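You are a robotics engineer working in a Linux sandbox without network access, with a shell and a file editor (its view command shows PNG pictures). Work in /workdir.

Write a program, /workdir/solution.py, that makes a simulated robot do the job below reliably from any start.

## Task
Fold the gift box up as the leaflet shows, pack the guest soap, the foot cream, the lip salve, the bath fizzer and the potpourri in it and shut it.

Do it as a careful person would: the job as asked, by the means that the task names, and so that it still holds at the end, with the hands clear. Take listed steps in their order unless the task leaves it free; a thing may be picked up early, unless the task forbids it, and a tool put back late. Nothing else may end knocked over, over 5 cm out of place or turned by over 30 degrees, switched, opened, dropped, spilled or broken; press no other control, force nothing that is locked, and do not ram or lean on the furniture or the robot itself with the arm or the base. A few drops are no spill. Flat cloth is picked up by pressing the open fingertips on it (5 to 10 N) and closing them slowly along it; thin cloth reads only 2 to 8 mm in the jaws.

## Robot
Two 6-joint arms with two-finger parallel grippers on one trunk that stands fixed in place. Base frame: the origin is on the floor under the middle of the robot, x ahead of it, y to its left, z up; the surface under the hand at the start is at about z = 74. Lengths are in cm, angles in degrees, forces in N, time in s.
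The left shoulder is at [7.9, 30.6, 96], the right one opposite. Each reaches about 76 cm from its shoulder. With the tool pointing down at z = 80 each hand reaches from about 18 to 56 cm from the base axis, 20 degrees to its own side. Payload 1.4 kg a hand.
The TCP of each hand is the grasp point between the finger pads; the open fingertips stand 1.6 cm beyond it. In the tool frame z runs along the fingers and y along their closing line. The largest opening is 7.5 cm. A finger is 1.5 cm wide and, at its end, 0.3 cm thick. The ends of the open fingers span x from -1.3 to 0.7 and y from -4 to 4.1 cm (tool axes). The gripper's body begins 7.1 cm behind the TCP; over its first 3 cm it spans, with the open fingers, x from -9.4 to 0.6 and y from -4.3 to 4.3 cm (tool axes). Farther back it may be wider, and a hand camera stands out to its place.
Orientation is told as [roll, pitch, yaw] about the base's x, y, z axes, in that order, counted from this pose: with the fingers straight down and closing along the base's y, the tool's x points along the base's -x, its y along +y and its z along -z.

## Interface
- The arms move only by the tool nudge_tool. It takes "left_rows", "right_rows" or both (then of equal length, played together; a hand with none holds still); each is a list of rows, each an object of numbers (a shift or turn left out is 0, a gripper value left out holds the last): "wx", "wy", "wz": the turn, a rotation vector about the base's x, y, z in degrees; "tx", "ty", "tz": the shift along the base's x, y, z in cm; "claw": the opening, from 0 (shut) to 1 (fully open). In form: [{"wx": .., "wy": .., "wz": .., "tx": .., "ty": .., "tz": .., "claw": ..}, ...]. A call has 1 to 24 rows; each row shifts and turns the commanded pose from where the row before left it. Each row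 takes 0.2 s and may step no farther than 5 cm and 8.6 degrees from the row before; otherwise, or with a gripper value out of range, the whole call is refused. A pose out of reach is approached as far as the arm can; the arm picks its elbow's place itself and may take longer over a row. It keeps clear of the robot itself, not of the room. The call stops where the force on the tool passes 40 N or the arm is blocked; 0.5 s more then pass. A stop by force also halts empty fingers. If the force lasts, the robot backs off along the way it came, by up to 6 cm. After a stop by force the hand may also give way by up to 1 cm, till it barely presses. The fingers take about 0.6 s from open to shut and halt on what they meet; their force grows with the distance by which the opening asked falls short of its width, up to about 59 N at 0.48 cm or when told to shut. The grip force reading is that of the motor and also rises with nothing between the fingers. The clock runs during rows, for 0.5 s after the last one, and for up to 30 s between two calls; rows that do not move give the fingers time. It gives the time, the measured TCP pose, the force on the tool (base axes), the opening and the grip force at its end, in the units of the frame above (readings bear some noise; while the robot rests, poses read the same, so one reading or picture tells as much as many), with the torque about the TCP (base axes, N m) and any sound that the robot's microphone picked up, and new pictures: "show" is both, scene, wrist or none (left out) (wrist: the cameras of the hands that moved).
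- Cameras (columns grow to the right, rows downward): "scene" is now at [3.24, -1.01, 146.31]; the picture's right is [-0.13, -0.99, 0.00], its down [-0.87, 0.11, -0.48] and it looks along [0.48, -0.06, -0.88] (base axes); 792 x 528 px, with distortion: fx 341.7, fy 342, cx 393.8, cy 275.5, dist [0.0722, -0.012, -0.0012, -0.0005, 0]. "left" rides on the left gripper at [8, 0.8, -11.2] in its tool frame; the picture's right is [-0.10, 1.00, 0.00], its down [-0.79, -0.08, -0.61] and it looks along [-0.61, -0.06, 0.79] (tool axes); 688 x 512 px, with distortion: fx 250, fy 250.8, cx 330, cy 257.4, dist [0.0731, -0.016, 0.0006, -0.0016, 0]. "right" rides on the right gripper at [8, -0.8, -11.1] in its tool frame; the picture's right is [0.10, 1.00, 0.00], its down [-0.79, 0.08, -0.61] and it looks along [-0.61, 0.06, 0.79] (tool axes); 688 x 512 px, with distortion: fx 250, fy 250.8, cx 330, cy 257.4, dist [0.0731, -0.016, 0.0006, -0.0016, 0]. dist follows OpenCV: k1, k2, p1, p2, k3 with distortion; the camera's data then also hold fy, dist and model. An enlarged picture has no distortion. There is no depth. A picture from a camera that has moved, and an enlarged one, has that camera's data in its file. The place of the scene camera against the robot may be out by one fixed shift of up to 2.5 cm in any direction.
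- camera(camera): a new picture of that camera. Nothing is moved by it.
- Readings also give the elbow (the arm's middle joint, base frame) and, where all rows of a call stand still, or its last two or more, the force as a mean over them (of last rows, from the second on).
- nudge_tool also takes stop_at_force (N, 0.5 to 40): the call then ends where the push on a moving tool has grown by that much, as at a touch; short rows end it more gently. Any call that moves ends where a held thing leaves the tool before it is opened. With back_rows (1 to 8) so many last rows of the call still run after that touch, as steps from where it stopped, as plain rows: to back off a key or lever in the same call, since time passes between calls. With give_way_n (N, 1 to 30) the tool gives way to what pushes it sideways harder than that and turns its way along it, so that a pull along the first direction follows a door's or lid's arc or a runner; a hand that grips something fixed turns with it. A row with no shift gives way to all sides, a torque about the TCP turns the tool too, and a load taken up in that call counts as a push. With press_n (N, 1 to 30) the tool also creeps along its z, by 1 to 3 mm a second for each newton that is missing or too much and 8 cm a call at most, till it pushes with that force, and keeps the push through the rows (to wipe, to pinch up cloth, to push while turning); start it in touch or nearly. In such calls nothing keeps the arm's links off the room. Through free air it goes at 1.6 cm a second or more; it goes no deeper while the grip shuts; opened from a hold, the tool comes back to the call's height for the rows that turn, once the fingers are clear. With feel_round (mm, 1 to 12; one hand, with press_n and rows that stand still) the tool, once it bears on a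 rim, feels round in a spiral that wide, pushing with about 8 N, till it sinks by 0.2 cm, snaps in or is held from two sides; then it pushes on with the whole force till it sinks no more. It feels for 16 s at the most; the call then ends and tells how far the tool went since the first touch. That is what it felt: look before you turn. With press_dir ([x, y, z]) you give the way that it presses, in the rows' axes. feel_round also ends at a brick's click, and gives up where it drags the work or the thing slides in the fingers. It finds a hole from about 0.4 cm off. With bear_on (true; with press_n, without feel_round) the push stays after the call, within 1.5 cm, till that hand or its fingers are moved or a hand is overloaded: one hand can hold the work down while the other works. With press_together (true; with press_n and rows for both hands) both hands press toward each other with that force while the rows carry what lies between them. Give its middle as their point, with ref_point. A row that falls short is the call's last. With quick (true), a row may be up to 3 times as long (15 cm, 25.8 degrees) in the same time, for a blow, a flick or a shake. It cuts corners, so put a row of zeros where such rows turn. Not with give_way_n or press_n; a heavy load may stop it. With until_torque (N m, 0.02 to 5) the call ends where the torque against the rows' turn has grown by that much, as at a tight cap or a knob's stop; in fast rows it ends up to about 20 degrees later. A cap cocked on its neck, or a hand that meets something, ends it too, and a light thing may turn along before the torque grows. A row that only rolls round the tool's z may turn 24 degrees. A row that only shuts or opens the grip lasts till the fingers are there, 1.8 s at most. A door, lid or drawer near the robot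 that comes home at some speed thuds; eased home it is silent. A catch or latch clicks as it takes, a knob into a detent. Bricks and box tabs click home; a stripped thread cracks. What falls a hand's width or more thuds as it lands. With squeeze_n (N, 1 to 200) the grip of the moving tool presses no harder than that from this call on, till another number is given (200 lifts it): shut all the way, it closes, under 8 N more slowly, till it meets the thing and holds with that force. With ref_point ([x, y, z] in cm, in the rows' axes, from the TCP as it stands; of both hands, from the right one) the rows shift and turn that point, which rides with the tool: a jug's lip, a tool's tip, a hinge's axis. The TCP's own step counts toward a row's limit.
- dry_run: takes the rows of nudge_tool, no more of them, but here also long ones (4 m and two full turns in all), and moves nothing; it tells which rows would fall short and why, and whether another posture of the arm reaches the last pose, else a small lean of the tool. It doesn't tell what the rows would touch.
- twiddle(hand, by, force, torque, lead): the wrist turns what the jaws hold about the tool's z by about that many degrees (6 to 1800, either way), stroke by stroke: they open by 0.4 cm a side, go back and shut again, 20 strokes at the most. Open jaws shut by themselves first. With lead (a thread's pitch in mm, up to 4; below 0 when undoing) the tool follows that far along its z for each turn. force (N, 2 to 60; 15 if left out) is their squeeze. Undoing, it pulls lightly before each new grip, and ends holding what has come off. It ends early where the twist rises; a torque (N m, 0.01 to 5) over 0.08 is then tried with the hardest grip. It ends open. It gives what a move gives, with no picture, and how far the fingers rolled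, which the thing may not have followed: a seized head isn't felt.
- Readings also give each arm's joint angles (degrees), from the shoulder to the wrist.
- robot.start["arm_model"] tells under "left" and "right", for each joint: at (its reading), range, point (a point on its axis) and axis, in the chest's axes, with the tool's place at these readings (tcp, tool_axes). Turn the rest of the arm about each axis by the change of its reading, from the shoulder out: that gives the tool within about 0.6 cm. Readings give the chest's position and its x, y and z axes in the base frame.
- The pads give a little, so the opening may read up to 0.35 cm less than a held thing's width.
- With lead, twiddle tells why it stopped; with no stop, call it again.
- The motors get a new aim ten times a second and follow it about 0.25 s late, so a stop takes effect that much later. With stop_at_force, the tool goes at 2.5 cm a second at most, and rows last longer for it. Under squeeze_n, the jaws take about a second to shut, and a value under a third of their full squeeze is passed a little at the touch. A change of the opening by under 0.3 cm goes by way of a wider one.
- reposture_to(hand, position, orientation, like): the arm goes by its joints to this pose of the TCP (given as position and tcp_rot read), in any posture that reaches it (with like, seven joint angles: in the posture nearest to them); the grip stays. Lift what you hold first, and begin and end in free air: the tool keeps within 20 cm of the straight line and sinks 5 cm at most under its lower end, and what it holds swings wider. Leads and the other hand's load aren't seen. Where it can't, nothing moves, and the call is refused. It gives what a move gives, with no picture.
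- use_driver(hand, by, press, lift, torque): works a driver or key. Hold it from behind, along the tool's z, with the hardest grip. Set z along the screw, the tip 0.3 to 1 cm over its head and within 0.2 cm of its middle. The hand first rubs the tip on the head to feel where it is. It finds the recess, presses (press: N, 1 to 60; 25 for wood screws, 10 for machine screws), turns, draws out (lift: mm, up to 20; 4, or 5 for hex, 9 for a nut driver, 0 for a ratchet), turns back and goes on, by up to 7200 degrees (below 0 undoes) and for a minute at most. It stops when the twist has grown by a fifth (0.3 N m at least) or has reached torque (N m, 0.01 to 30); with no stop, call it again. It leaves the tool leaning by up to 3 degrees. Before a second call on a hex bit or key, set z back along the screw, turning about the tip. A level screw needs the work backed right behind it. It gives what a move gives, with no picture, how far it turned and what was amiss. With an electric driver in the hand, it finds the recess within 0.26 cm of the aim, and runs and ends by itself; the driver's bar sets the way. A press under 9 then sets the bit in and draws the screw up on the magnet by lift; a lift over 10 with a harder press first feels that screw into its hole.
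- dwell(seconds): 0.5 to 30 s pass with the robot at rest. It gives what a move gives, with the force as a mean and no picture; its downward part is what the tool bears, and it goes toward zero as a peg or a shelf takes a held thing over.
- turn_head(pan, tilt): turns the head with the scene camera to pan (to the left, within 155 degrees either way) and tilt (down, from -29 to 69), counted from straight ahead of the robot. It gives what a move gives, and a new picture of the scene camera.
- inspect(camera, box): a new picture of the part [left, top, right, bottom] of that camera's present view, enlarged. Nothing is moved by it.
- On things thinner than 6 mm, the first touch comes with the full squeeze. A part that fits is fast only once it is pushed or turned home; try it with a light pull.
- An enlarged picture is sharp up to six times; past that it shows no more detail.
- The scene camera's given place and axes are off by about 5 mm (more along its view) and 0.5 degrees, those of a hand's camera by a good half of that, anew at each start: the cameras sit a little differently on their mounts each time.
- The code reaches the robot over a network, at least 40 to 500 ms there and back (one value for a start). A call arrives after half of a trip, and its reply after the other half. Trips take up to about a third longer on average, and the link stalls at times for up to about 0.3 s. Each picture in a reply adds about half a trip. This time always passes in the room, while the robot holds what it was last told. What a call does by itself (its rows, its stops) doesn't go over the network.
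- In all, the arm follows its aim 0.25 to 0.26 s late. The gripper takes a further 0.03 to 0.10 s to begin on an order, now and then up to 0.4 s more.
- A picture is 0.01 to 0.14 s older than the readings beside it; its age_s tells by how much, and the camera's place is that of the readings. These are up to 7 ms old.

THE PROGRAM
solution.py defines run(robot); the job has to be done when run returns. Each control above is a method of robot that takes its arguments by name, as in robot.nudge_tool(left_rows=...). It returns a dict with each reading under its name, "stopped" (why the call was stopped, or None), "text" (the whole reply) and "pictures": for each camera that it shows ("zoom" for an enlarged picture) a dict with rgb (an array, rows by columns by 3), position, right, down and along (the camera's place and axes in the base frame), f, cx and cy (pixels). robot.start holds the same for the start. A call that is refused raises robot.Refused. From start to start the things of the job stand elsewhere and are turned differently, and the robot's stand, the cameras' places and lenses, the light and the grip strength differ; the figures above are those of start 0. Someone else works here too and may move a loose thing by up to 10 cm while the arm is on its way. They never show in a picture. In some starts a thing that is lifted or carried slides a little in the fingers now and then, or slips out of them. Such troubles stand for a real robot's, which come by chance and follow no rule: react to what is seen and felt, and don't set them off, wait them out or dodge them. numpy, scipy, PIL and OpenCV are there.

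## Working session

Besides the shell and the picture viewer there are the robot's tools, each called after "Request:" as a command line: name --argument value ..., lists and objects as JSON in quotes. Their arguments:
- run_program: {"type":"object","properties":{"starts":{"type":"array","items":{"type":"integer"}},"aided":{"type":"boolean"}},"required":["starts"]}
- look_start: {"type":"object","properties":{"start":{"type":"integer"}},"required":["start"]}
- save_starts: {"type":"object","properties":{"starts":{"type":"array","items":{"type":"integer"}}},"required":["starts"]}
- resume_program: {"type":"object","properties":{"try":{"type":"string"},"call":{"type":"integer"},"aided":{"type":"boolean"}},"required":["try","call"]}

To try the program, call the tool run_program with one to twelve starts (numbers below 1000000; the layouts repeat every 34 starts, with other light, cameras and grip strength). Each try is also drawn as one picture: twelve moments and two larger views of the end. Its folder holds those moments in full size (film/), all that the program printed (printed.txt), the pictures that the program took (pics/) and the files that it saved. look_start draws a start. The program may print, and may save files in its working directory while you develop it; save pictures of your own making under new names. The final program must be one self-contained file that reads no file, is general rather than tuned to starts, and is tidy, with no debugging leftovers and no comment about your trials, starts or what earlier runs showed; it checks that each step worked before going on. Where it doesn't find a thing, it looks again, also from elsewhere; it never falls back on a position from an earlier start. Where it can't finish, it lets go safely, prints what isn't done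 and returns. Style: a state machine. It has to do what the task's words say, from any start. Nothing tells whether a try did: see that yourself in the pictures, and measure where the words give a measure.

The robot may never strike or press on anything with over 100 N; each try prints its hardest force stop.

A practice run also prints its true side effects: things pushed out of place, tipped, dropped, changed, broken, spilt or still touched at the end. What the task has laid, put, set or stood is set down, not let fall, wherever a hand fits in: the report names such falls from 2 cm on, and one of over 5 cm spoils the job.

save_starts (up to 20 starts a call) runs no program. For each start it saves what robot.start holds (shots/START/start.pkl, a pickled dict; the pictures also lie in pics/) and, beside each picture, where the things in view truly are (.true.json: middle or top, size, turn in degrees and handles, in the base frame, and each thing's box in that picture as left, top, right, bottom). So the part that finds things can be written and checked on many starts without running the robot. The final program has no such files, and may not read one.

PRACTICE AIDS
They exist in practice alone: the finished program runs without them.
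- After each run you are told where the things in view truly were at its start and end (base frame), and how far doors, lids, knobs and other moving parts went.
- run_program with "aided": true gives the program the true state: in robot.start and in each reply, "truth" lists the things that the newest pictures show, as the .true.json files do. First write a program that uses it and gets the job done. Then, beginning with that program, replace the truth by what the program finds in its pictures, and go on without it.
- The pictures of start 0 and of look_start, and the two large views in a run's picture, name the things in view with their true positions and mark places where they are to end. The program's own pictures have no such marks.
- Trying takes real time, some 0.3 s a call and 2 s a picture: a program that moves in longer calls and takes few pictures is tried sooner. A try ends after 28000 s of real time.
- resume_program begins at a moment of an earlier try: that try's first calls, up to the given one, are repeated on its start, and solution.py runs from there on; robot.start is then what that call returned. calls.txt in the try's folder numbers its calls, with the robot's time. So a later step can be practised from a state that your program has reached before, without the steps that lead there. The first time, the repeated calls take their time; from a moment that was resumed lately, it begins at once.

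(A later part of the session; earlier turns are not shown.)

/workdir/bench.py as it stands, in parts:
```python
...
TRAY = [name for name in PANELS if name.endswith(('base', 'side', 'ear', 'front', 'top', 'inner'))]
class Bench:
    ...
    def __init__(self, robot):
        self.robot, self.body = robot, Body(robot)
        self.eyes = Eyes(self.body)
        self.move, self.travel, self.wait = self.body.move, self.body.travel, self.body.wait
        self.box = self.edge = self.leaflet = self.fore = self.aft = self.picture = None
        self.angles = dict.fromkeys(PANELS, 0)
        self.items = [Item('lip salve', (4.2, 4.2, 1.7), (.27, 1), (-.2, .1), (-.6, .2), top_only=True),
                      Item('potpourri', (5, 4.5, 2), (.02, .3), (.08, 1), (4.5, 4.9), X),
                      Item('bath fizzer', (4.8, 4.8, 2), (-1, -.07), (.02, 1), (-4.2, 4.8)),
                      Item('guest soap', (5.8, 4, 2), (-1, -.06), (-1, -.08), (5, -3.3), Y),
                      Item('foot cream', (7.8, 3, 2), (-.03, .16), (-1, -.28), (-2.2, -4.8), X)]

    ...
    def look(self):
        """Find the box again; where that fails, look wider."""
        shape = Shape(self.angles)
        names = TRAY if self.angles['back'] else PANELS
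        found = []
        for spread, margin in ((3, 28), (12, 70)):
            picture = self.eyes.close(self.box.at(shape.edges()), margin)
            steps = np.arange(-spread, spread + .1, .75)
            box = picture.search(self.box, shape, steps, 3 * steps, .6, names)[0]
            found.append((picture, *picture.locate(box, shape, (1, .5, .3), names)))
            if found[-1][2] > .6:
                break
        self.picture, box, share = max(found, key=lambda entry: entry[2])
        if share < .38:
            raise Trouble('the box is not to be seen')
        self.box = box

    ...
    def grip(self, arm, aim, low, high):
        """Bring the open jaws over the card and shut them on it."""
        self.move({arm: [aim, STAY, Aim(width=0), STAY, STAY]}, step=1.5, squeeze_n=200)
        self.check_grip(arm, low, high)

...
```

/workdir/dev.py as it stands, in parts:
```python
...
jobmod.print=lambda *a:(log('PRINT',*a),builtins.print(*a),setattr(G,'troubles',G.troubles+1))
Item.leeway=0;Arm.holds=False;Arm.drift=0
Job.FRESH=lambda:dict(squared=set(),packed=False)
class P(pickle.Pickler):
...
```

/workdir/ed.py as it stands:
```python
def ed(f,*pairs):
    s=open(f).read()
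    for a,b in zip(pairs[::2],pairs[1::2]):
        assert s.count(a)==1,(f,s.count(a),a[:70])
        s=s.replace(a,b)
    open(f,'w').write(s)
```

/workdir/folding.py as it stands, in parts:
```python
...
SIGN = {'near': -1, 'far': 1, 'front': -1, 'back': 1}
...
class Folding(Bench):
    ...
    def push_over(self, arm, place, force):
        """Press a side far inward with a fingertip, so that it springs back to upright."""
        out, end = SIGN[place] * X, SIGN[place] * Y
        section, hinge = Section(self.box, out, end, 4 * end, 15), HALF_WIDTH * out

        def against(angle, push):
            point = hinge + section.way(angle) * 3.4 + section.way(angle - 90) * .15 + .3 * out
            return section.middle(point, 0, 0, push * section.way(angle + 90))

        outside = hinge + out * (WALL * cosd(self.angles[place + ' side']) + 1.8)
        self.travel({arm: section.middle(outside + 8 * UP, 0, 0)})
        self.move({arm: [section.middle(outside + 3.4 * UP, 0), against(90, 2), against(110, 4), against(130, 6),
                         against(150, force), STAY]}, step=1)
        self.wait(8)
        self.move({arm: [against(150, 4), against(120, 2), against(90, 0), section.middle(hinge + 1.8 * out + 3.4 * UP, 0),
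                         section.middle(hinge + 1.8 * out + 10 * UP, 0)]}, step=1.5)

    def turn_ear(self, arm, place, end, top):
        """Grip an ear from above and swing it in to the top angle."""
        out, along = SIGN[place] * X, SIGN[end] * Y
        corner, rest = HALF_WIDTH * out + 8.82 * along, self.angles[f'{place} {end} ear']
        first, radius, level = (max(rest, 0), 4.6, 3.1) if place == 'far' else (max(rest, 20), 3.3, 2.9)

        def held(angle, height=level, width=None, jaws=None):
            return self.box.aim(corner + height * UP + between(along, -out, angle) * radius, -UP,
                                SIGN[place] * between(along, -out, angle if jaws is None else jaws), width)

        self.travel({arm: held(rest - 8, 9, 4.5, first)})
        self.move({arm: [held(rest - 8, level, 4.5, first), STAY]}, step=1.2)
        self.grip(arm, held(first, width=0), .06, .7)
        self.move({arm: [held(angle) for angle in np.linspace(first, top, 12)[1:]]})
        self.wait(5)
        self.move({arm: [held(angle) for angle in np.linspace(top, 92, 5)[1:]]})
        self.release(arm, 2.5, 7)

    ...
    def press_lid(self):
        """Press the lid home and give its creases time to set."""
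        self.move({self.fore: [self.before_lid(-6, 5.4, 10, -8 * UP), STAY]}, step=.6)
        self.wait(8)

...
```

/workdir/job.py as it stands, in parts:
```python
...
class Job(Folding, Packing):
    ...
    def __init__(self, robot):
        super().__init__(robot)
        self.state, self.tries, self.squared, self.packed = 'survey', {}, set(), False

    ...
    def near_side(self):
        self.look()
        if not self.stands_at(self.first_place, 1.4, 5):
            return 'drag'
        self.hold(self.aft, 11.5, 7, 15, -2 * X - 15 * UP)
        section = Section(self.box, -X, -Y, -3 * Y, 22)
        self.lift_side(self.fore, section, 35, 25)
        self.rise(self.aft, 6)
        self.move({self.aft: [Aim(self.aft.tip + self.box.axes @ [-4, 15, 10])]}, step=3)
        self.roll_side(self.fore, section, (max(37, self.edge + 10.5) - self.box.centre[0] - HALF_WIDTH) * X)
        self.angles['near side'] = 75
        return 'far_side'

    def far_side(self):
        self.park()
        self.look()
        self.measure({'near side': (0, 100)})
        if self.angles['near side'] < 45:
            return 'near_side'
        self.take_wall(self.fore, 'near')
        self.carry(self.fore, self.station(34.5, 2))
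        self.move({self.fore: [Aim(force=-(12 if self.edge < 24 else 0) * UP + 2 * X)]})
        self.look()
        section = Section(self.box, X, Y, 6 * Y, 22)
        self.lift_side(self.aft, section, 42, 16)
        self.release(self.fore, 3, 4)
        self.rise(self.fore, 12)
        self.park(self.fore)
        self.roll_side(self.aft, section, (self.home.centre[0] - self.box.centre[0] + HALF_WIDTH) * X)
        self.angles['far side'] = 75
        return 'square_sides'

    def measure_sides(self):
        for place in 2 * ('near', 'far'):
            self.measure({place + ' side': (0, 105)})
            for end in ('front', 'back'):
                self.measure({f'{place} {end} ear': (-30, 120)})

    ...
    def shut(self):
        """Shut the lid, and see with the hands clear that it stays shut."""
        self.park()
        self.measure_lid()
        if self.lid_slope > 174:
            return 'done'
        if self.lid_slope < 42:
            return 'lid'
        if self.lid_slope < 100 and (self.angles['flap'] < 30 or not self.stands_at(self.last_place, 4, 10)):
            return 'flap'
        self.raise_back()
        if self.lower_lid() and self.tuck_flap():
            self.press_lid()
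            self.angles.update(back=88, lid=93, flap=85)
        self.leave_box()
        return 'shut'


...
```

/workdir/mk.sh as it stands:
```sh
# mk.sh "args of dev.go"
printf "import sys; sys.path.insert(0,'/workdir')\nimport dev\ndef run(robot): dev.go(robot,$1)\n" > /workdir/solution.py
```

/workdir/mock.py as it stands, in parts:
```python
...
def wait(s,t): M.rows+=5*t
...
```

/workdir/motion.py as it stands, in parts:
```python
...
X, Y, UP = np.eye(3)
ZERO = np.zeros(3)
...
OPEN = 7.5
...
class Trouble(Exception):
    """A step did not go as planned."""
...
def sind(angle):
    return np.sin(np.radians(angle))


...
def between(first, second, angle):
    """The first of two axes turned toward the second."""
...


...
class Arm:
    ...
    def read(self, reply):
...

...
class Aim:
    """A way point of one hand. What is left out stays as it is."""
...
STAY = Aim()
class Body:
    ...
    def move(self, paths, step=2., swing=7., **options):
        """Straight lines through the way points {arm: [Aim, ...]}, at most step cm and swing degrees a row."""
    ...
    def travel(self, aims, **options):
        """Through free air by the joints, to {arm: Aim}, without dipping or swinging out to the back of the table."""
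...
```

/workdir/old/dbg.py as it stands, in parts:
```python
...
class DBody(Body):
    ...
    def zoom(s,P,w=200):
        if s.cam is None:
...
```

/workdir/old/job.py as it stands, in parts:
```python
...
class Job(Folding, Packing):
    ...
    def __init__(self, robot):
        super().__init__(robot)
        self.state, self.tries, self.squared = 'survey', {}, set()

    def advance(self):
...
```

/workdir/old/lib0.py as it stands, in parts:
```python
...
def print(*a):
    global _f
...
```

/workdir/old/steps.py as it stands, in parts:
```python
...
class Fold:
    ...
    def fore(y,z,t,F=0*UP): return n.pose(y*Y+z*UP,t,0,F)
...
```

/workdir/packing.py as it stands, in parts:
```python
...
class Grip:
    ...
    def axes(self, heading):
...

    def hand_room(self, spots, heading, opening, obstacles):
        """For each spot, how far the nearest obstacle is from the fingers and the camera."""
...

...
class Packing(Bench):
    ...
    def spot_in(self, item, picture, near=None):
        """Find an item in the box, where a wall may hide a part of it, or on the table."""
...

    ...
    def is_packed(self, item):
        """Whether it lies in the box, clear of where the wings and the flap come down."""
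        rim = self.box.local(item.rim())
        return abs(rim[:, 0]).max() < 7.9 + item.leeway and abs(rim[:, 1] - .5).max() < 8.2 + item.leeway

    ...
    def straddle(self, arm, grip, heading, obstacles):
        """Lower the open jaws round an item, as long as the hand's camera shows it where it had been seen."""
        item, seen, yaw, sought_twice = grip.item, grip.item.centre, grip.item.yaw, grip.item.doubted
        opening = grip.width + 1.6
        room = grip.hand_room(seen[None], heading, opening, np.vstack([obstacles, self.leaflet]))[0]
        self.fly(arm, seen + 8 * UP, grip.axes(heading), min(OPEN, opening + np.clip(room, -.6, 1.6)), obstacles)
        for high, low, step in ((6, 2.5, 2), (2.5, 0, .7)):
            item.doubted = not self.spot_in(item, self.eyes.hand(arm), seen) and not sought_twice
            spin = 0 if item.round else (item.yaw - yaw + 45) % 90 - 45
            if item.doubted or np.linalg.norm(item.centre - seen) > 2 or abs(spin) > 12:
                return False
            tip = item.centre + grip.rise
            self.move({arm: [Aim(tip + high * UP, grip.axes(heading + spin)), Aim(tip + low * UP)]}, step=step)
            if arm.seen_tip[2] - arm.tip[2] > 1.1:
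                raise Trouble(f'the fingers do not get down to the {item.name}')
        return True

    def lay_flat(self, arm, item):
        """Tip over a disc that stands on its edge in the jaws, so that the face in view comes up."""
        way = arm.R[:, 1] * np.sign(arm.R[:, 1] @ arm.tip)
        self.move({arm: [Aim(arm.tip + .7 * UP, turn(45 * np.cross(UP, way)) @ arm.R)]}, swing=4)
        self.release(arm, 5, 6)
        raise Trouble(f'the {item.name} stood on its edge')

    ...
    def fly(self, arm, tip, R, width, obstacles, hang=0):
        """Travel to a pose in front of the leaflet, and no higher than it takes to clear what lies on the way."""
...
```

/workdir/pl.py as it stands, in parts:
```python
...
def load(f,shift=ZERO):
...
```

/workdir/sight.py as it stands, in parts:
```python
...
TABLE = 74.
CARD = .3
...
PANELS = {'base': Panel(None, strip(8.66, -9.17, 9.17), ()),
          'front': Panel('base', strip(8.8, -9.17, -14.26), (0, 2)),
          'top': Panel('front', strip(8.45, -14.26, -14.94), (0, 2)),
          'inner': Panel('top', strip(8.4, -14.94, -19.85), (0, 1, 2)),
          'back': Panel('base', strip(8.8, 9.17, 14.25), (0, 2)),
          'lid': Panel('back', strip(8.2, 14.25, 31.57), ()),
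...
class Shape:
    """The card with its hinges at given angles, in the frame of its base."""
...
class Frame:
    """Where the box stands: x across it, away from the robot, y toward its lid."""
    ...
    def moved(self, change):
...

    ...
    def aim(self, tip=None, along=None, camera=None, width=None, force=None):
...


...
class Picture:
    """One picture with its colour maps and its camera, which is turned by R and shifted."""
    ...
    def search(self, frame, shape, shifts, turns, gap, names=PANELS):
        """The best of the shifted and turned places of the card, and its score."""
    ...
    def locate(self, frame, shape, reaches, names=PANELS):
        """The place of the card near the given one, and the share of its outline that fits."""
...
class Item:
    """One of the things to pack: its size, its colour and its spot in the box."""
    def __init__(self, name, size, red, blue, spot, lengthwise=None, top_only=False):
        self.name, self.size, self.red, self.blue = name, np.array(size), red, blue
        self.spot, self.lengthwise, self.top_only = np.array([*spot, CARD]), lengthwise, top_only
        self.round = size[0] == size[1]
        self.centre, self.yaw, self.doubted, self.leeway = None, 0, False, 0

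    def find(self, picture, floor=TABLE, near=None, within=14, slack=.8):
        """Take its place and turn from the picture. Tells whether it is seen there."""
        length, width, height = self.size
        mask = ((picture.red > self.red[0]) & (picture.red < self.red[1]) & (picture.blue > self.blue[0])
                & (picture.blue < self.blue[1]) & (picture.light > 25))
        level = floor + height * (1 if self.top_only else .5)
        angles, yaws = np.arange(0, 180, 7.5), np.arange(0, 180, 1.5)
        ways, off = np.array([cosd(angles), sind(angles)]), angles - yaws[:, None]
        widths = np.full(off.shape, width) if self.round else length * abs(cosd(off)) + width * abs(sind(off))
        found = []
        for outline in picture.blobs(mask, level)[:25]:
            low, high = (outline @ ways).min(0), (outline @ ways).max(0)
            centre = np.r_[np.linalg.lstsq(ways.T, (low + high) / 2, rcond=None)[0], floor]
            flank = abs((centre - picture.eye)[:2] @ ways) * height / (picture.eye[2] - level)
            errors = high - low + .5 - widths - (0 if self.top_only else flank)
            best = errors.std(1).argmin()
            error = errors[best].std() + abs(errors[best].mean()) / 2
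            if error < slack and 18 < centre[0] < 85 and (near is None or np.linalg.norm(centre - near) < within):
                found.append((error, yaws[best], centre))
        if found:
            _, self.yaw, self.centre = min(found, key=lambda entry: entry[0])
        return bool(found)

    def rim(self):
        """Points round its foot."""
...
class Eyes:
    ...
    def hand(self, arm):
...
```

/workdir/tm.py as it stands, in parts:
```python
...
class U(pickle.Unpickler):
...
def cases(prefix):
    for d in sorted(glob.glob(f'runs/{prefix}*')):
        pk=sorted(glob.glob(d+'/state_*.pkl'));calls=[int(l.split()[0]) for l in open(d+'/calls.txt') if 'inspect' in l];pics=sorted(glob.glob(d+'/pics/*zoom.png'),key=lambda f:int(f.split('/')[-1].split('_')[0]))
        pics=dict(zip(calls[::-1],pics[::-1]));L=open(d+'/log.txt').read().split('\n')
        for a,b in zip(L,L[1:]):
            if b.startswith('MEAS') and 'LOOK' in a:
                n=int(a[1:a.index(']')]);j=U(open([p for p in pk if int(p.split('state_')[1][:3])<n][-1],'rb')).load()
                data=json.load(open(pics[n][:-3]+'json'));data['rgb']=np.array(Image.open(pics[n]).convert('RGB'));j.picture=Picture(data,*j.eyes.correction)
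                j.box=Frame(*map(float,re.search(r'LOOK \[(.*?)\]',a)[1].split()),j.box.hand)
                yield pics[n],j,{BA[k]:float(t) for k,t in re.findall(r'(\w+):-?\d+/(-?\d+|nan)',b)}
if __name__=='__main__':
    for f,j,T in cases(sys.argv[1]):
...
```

View /workdir/pics/m.png

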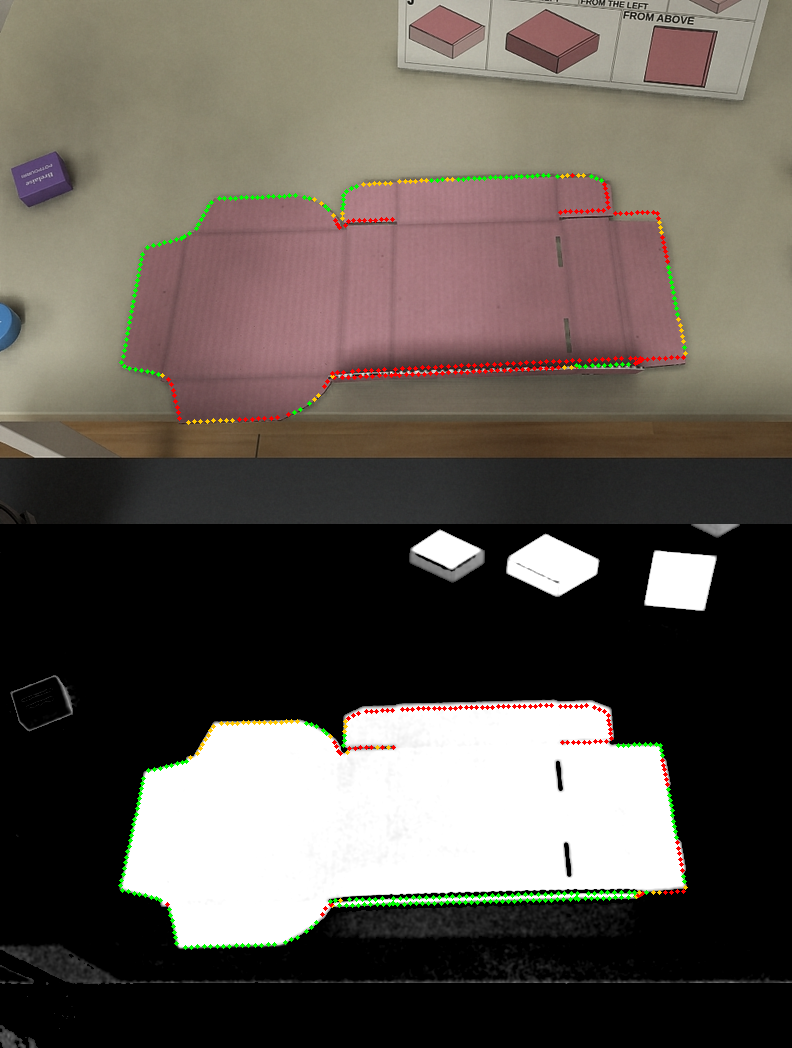

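```bash
cd /workdir && cat > t.py <<'E'
from tm import *
from multiprocessing import Pool
def one(d):
    out=[]
    pk=sorted(glob.glob(d+'/state_*.pkl'));calls=[int(l.split()[0]) for l in open(d+'/calls.txt') if 'inspect' in l];pics=sorted(glob.glob(d+'/pics/*zoom.png'),key=lambda f:int(f.split('/')[-1].split('_')[0]))
    pics=dict(zip(calls[::-1],pics[::-1]));L=open(d+'/log.txt').read().split('\n');first=False
    E=np.array([np.array(m.split(),float) for m in re.findall(r'LOOK \[.*?\] err \[(.*?)\]','\n'.join(L))]);base=np.median(E,0)
    for a in L:
        if a.startswith('==='): first=True;st=a.split()[1]
        if 'LOOK' in a and first and st in('far_side','square_sides','ears','front','lock','pack','shut'):
            first=False
            n=int(a[1:a.index(']')]);j=U(open([p for p in pk if int(p.split('state_')[1][:3])<n and st in p][-1],'rb')).load()
            data=json.load(open(pics[n][:-3]+'json'));data['rgb']=np.array(Image.open(pics[n]).convert('RGB'));p=Picture(data,*j.eyes.correction)
            m=re.search(r'LOOK \[(.*?)\] err \[(.*?)\]',a);b,e=(np.array(x.split(),float) for x in m.groups());true=b-e+base
            box=Frame(*b,j.box.hand);names=TRAY if j.angles['back'] else PANELS;sh=Shape(j.angles)
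            fits=[p.locate(box.moved(dx*X),sh,(1,.5,.3) if dx==0 else (.5,.3),names) for dx in(0,-.6,.6)]
            best=max(fits,key=lambda f:f[1]);out.append((d[5:],st,n,*(fits[0][0].place-true)[[0,2]],fits[0][1],*(best[0].place-true)[[0,2]],best[1]))
    return out
if __name__=='__main__':
    R=sum(Pool(8).map(one,sorted(glob.glob('runs/065_*')+glob.glob('runs/080_*'))),[]);print(len(R))
    for r in R:
        if max(abs(r[3]),abs(r[6]))>.33: print(*r[:3],' '.join(f'{v:.2f}' for v in r[3:]))
E
nproc; time OMP_NUM_THREADS=1 python3 t.py
```

```text
2
408
080_start59 far_side 114 0.50 0.84 0.53 -0.03 -0.17 0.74
080_start59 square_sides 138 0.48 0.75 0.59 -0.29 -0.53 0.88
080_start59 square_sides 148 0.38 0.71 0.64 0.38 0.72 0.67
real	0m14.849s
user	0m27.632s
sys	0m0.744s
```

```bash
cd /workdir && cat > t.py <<'E'
from ed import ed
ed('bench.py','''            found.append((picture, *picture.locate(box, shape, (1, .5, .3), names)))
            if found[-1][2] > .6:
                break
        self.picture, box, share = max(found, key=lambda entry: entry[2])
''','''            box, share = picture.locate(box, shape, (1, .5, .3), names)
            found.append((picture, box, share))
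            if share < .75:
                found += [(picture, *picture.locate(box.moved(off * X), shape, (.5, .3), names)) for off in (-.6, .6)]
            self.picture, box, share = max(found, key=lambda entry: entry[2])
            if share > .6:
                break
''','(5, -3.3), Y','(5, -2.3), Y')
ed('sight.py','''            low, high = (outline @ ways).min(0), (outline @ ways).max(0)
            centre = np.r_[np.linalg.lstsq(ways.T, (low + high) / 2, rcond=None)[0], floor]
            flank = abs((centre - picture.eye)[:2] @ ways) * height / (picture.eye[2] - level)
            errors = high - low + .5 - widths - (0 if self.top_only else flank)
''','''            spans = (outline - picture.eye[:2]) @ ways
            low, high = spans.min(0), spans.max(0)
            low, high = low + flank * abs(low), high - flank * abs(high)
            centre = np.r_[picture.eye[:2] + np.linalg.lstsq(ways.T, (low + high) / 2, rcond=None)[0], floor]
            errors = high - low + .5 - widths
''','''        angles, yaws = np.arange(0, 180, 7.5)''','''        flank = (floor + height - level) / (picture.eye[2] - level)
        angles, yaws = np.arange(0, 180, 7.5)''','self.doubted, self.leeway = None, 0, False, 0','self.doubts, self.leeway = None, 0, 0, 0')
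s=open('packing.py').read();a=s.index('        item, seen, yaw, sought_twice');b=s.index('    def lay_flat')
s=s[:a]+'''        item, opening, way = grip.item, grip.width + 1.6, between(X, Y, heading)
        room = grip.hand_room(item.centre[None], heading, opening, np.vstack([obstacles, self.leaflet]))[0]
        self.fly(arm, item.centre + 8 * UP, grip.axes(heading), min(OPEN, opening + np.clip(room, -.6, 1.6)), obstacles)
        for high, low, step, trusted in ((6, 2.5, 2, 2), (2.5, 0, .7, 0)):
            seen, yaw = item.centre, item.yaw
            found = self.spot_in(item, self.eyes.hand(arm), seen)
            shift, spin = item.centre - seen, 0 if item.round else (item.yaw - yaw + 45) % 90 - 45
            if max(np.linalg.norm(shift) / 2, abs(spin) / 12, 0 if found else 1.5) > 1 + item.doubts:
                item.doubts += 1
                return False
            item.centre = item.centre - way * (shift @ way - np.clip(shift @ way, -trusted, trusted))
            tip, heading = item.centre + grip.rise, heading + spin
            self.move({arm: [Aim(tip + high * UP, grip.axes(heading)), Aim(tip + low * UP)]}, step=step)
            if arm.seen_tip[2] - arm.tip[2] > 1.1:
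                raise Trouble(f'the fingers do not get down to the {item.name}')
        item.doubts = 0
        return True

'''+s[b:];open('packing.py','w').write(s)
ed('packing.py','abs(rim[:, 1] - .5).max() < 8.2 + item.leeway','abs(rim[:, 1] - .65).max() < 8.05 + item.leeway')
ed('folding.py','''        def held(angle, height=level, width=None, jaws=None):
            return self.box.aim(corner + height * UP + between(along, -out, angle) * radius, -UP,
                                SIGN[place] * between(along, -out, angle if jaws is None else jaws), width)

        self.travel({arm: held(rest - 8, 9, 4.5, first)})
        self.move({arm: [held(rest - 8, level, 4.5, first), STAY]}, step=1.2)
''','''        splay = first - rest
        aside = between(out, along, first) * 4 * sind(splay + 8) - between(along, -out, first) * splay / 100

        def held(angle, height=level, width=None, off=ZERO):
            way = between(along, -out, angle)
            return self.box.aim(corner + height * UP + way * radius + off, -UP, SIGN[place] * way, width)

        self.travel({arm: held(first, 9, 4.5 + splay / 50, aside)})
        self.move({arm: [held(first, off=aside), STAY]}, step=1.2)
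''','''3.3, 2.9)

        splay''','''3.3, 2.9)
        splay''','''        """Press the lid home and give its creases time to set."""''','''        """Press the lid home and give its creases time to set. Tells whether it came level with the rim."""''','''        self.wait(8)

    def leave_box''','''        self.wait(8)
        return self.fore.seen_tip[2] - self.fore.tip[2] < .4

    def leave_box''')
ed('job.py',"(-30, 120)","(-54, 120)","""self.squared, self.packed = 'survey', {}, set(), False""","""self.squared = 'survey', {}, set()
        self.packed = self.flush = False""","if self.lid_slope > 174:","if self.lid_slope > (174 if self.flush else 177):","            self.press_lid()","            self.flush = self.press_lid()")
ed('dev.py',"Item.leeway=0;","Item.leeway=Item.doubts=0;","packed=False)","packed=False,flush=False)")
E
python3 t.py && python3 tm.py 080 9 | cut -c1-150 | head -30
```

```text
080_start29/pics/257_zoom.png fw52-4 top56-1 in3+14 0.6
080_start54/pics/249_zoom.png fw52-4 top56-1 in4+13 0.6
080_start55/pics/278_zoom.png fw51-3 top56-1 in3+14 0.6
080_start56/pics/291_zoom.png fw52-10 top52+3 in4+13 0.6
080_start57/pics/293_zoom.png fw52-4 top56-1 in3+14 0.7
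080_start58/pics/253_zoom.png fw0+0 top0+9 in-0+0 0.6
080_start58/pics/271_zoom.png fw52-4 top55+0 in4+13 0.6
080_start60/pics/268_zoom.png fw51-3 top54+1 in4+13 0.6
080_start61/pics/253_zoom.png fw0+0 top0+9 in0+0 0.6
080_start62/pics/260_zoom.png fw52-4 top55+0 in2+15 0.7
```

```bash
cd /workdir && cat > t.py <<'E'
from tm import *
# scene item finds in saved zooms of run 080: new finder against the logged ones
bad=0;n=0;D=[]
for d in sorted(glob.glob('runs/080_*')):
    pk=sorted(glob.glob(d+'/state_*.pkl'));j=U(open(pk[2],'rb')).load()
    calls=[int(l.split()[0]) for l in open(d+'/calls.txt') if 'inspect' in l];pics=sorted(glob.glob(d+'/pics/*zoom.png'),key=lambda f:int(f.split('/')[-1].split('_')[0]));pics=dict(zip(calls[::-1],pics[::-1]))
    for c,name,xy in re.findall(r'\[(\d+)\] FIND (\w+) scene \[(.*?)\]',open(d+'/log.txt').read()):
        if int(c) not in pics: continue
        f=pics[int(c)];data=json.load(open(f[:-3]+'json'));data['rgb']=np.array(Image.open(f).convert('RGB'));p=Picture(data,*j.eyes.correction)
        it=[i for i in j.items if i.name.endswith(name)][0];near=np.r_[np.array(xy.split(),float)[:2],74];n+=1
        if it.find(p,TABLE,near,4,.8): D.append(np.linalg.norm(it.centre-near))
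        elif not it.find(p,TABLE+CARD,near,4,1.3): print('lost',d,c,name)
        else: bad+=1;print('only boxed',d[5:],c,name,near)
print(n,bad,np.percentile(D,[50,90,100]))
E
python3 t.py | tail -30; timeout 500 python3 mock.py s 3 7 25 2>&1 | tail -12 | cut -c1-200
```

```text
454 0 [0.08272792 0.13899789 0.21465198]
3 done t=940 {'hold_for_lid:298 deg': 7, 'turn_flap:255 deg': 5} near_s.catchr:54=5.6body-cam far_si.catchl:54=5.7fore-j5 square.push_overr:101=5.4body-body square.push_overl:104=4.6body-body square.r
7 done t=939 {} near_s.catchl:54=5.6body-cam far_si.catchr:54=5.7fore-j5 square.risel:62=4.3body-body front.raise_frontl:141=3.5body-body lid.crease_lidr:212=4.4cam-fore flap.turn_flapr:255=3.4j5-j5
25 done t=908 {} 
```

```bash
cd /workdir && sh mk.sh "limit=2200,troubles=6"
```

```text
(no output)
```

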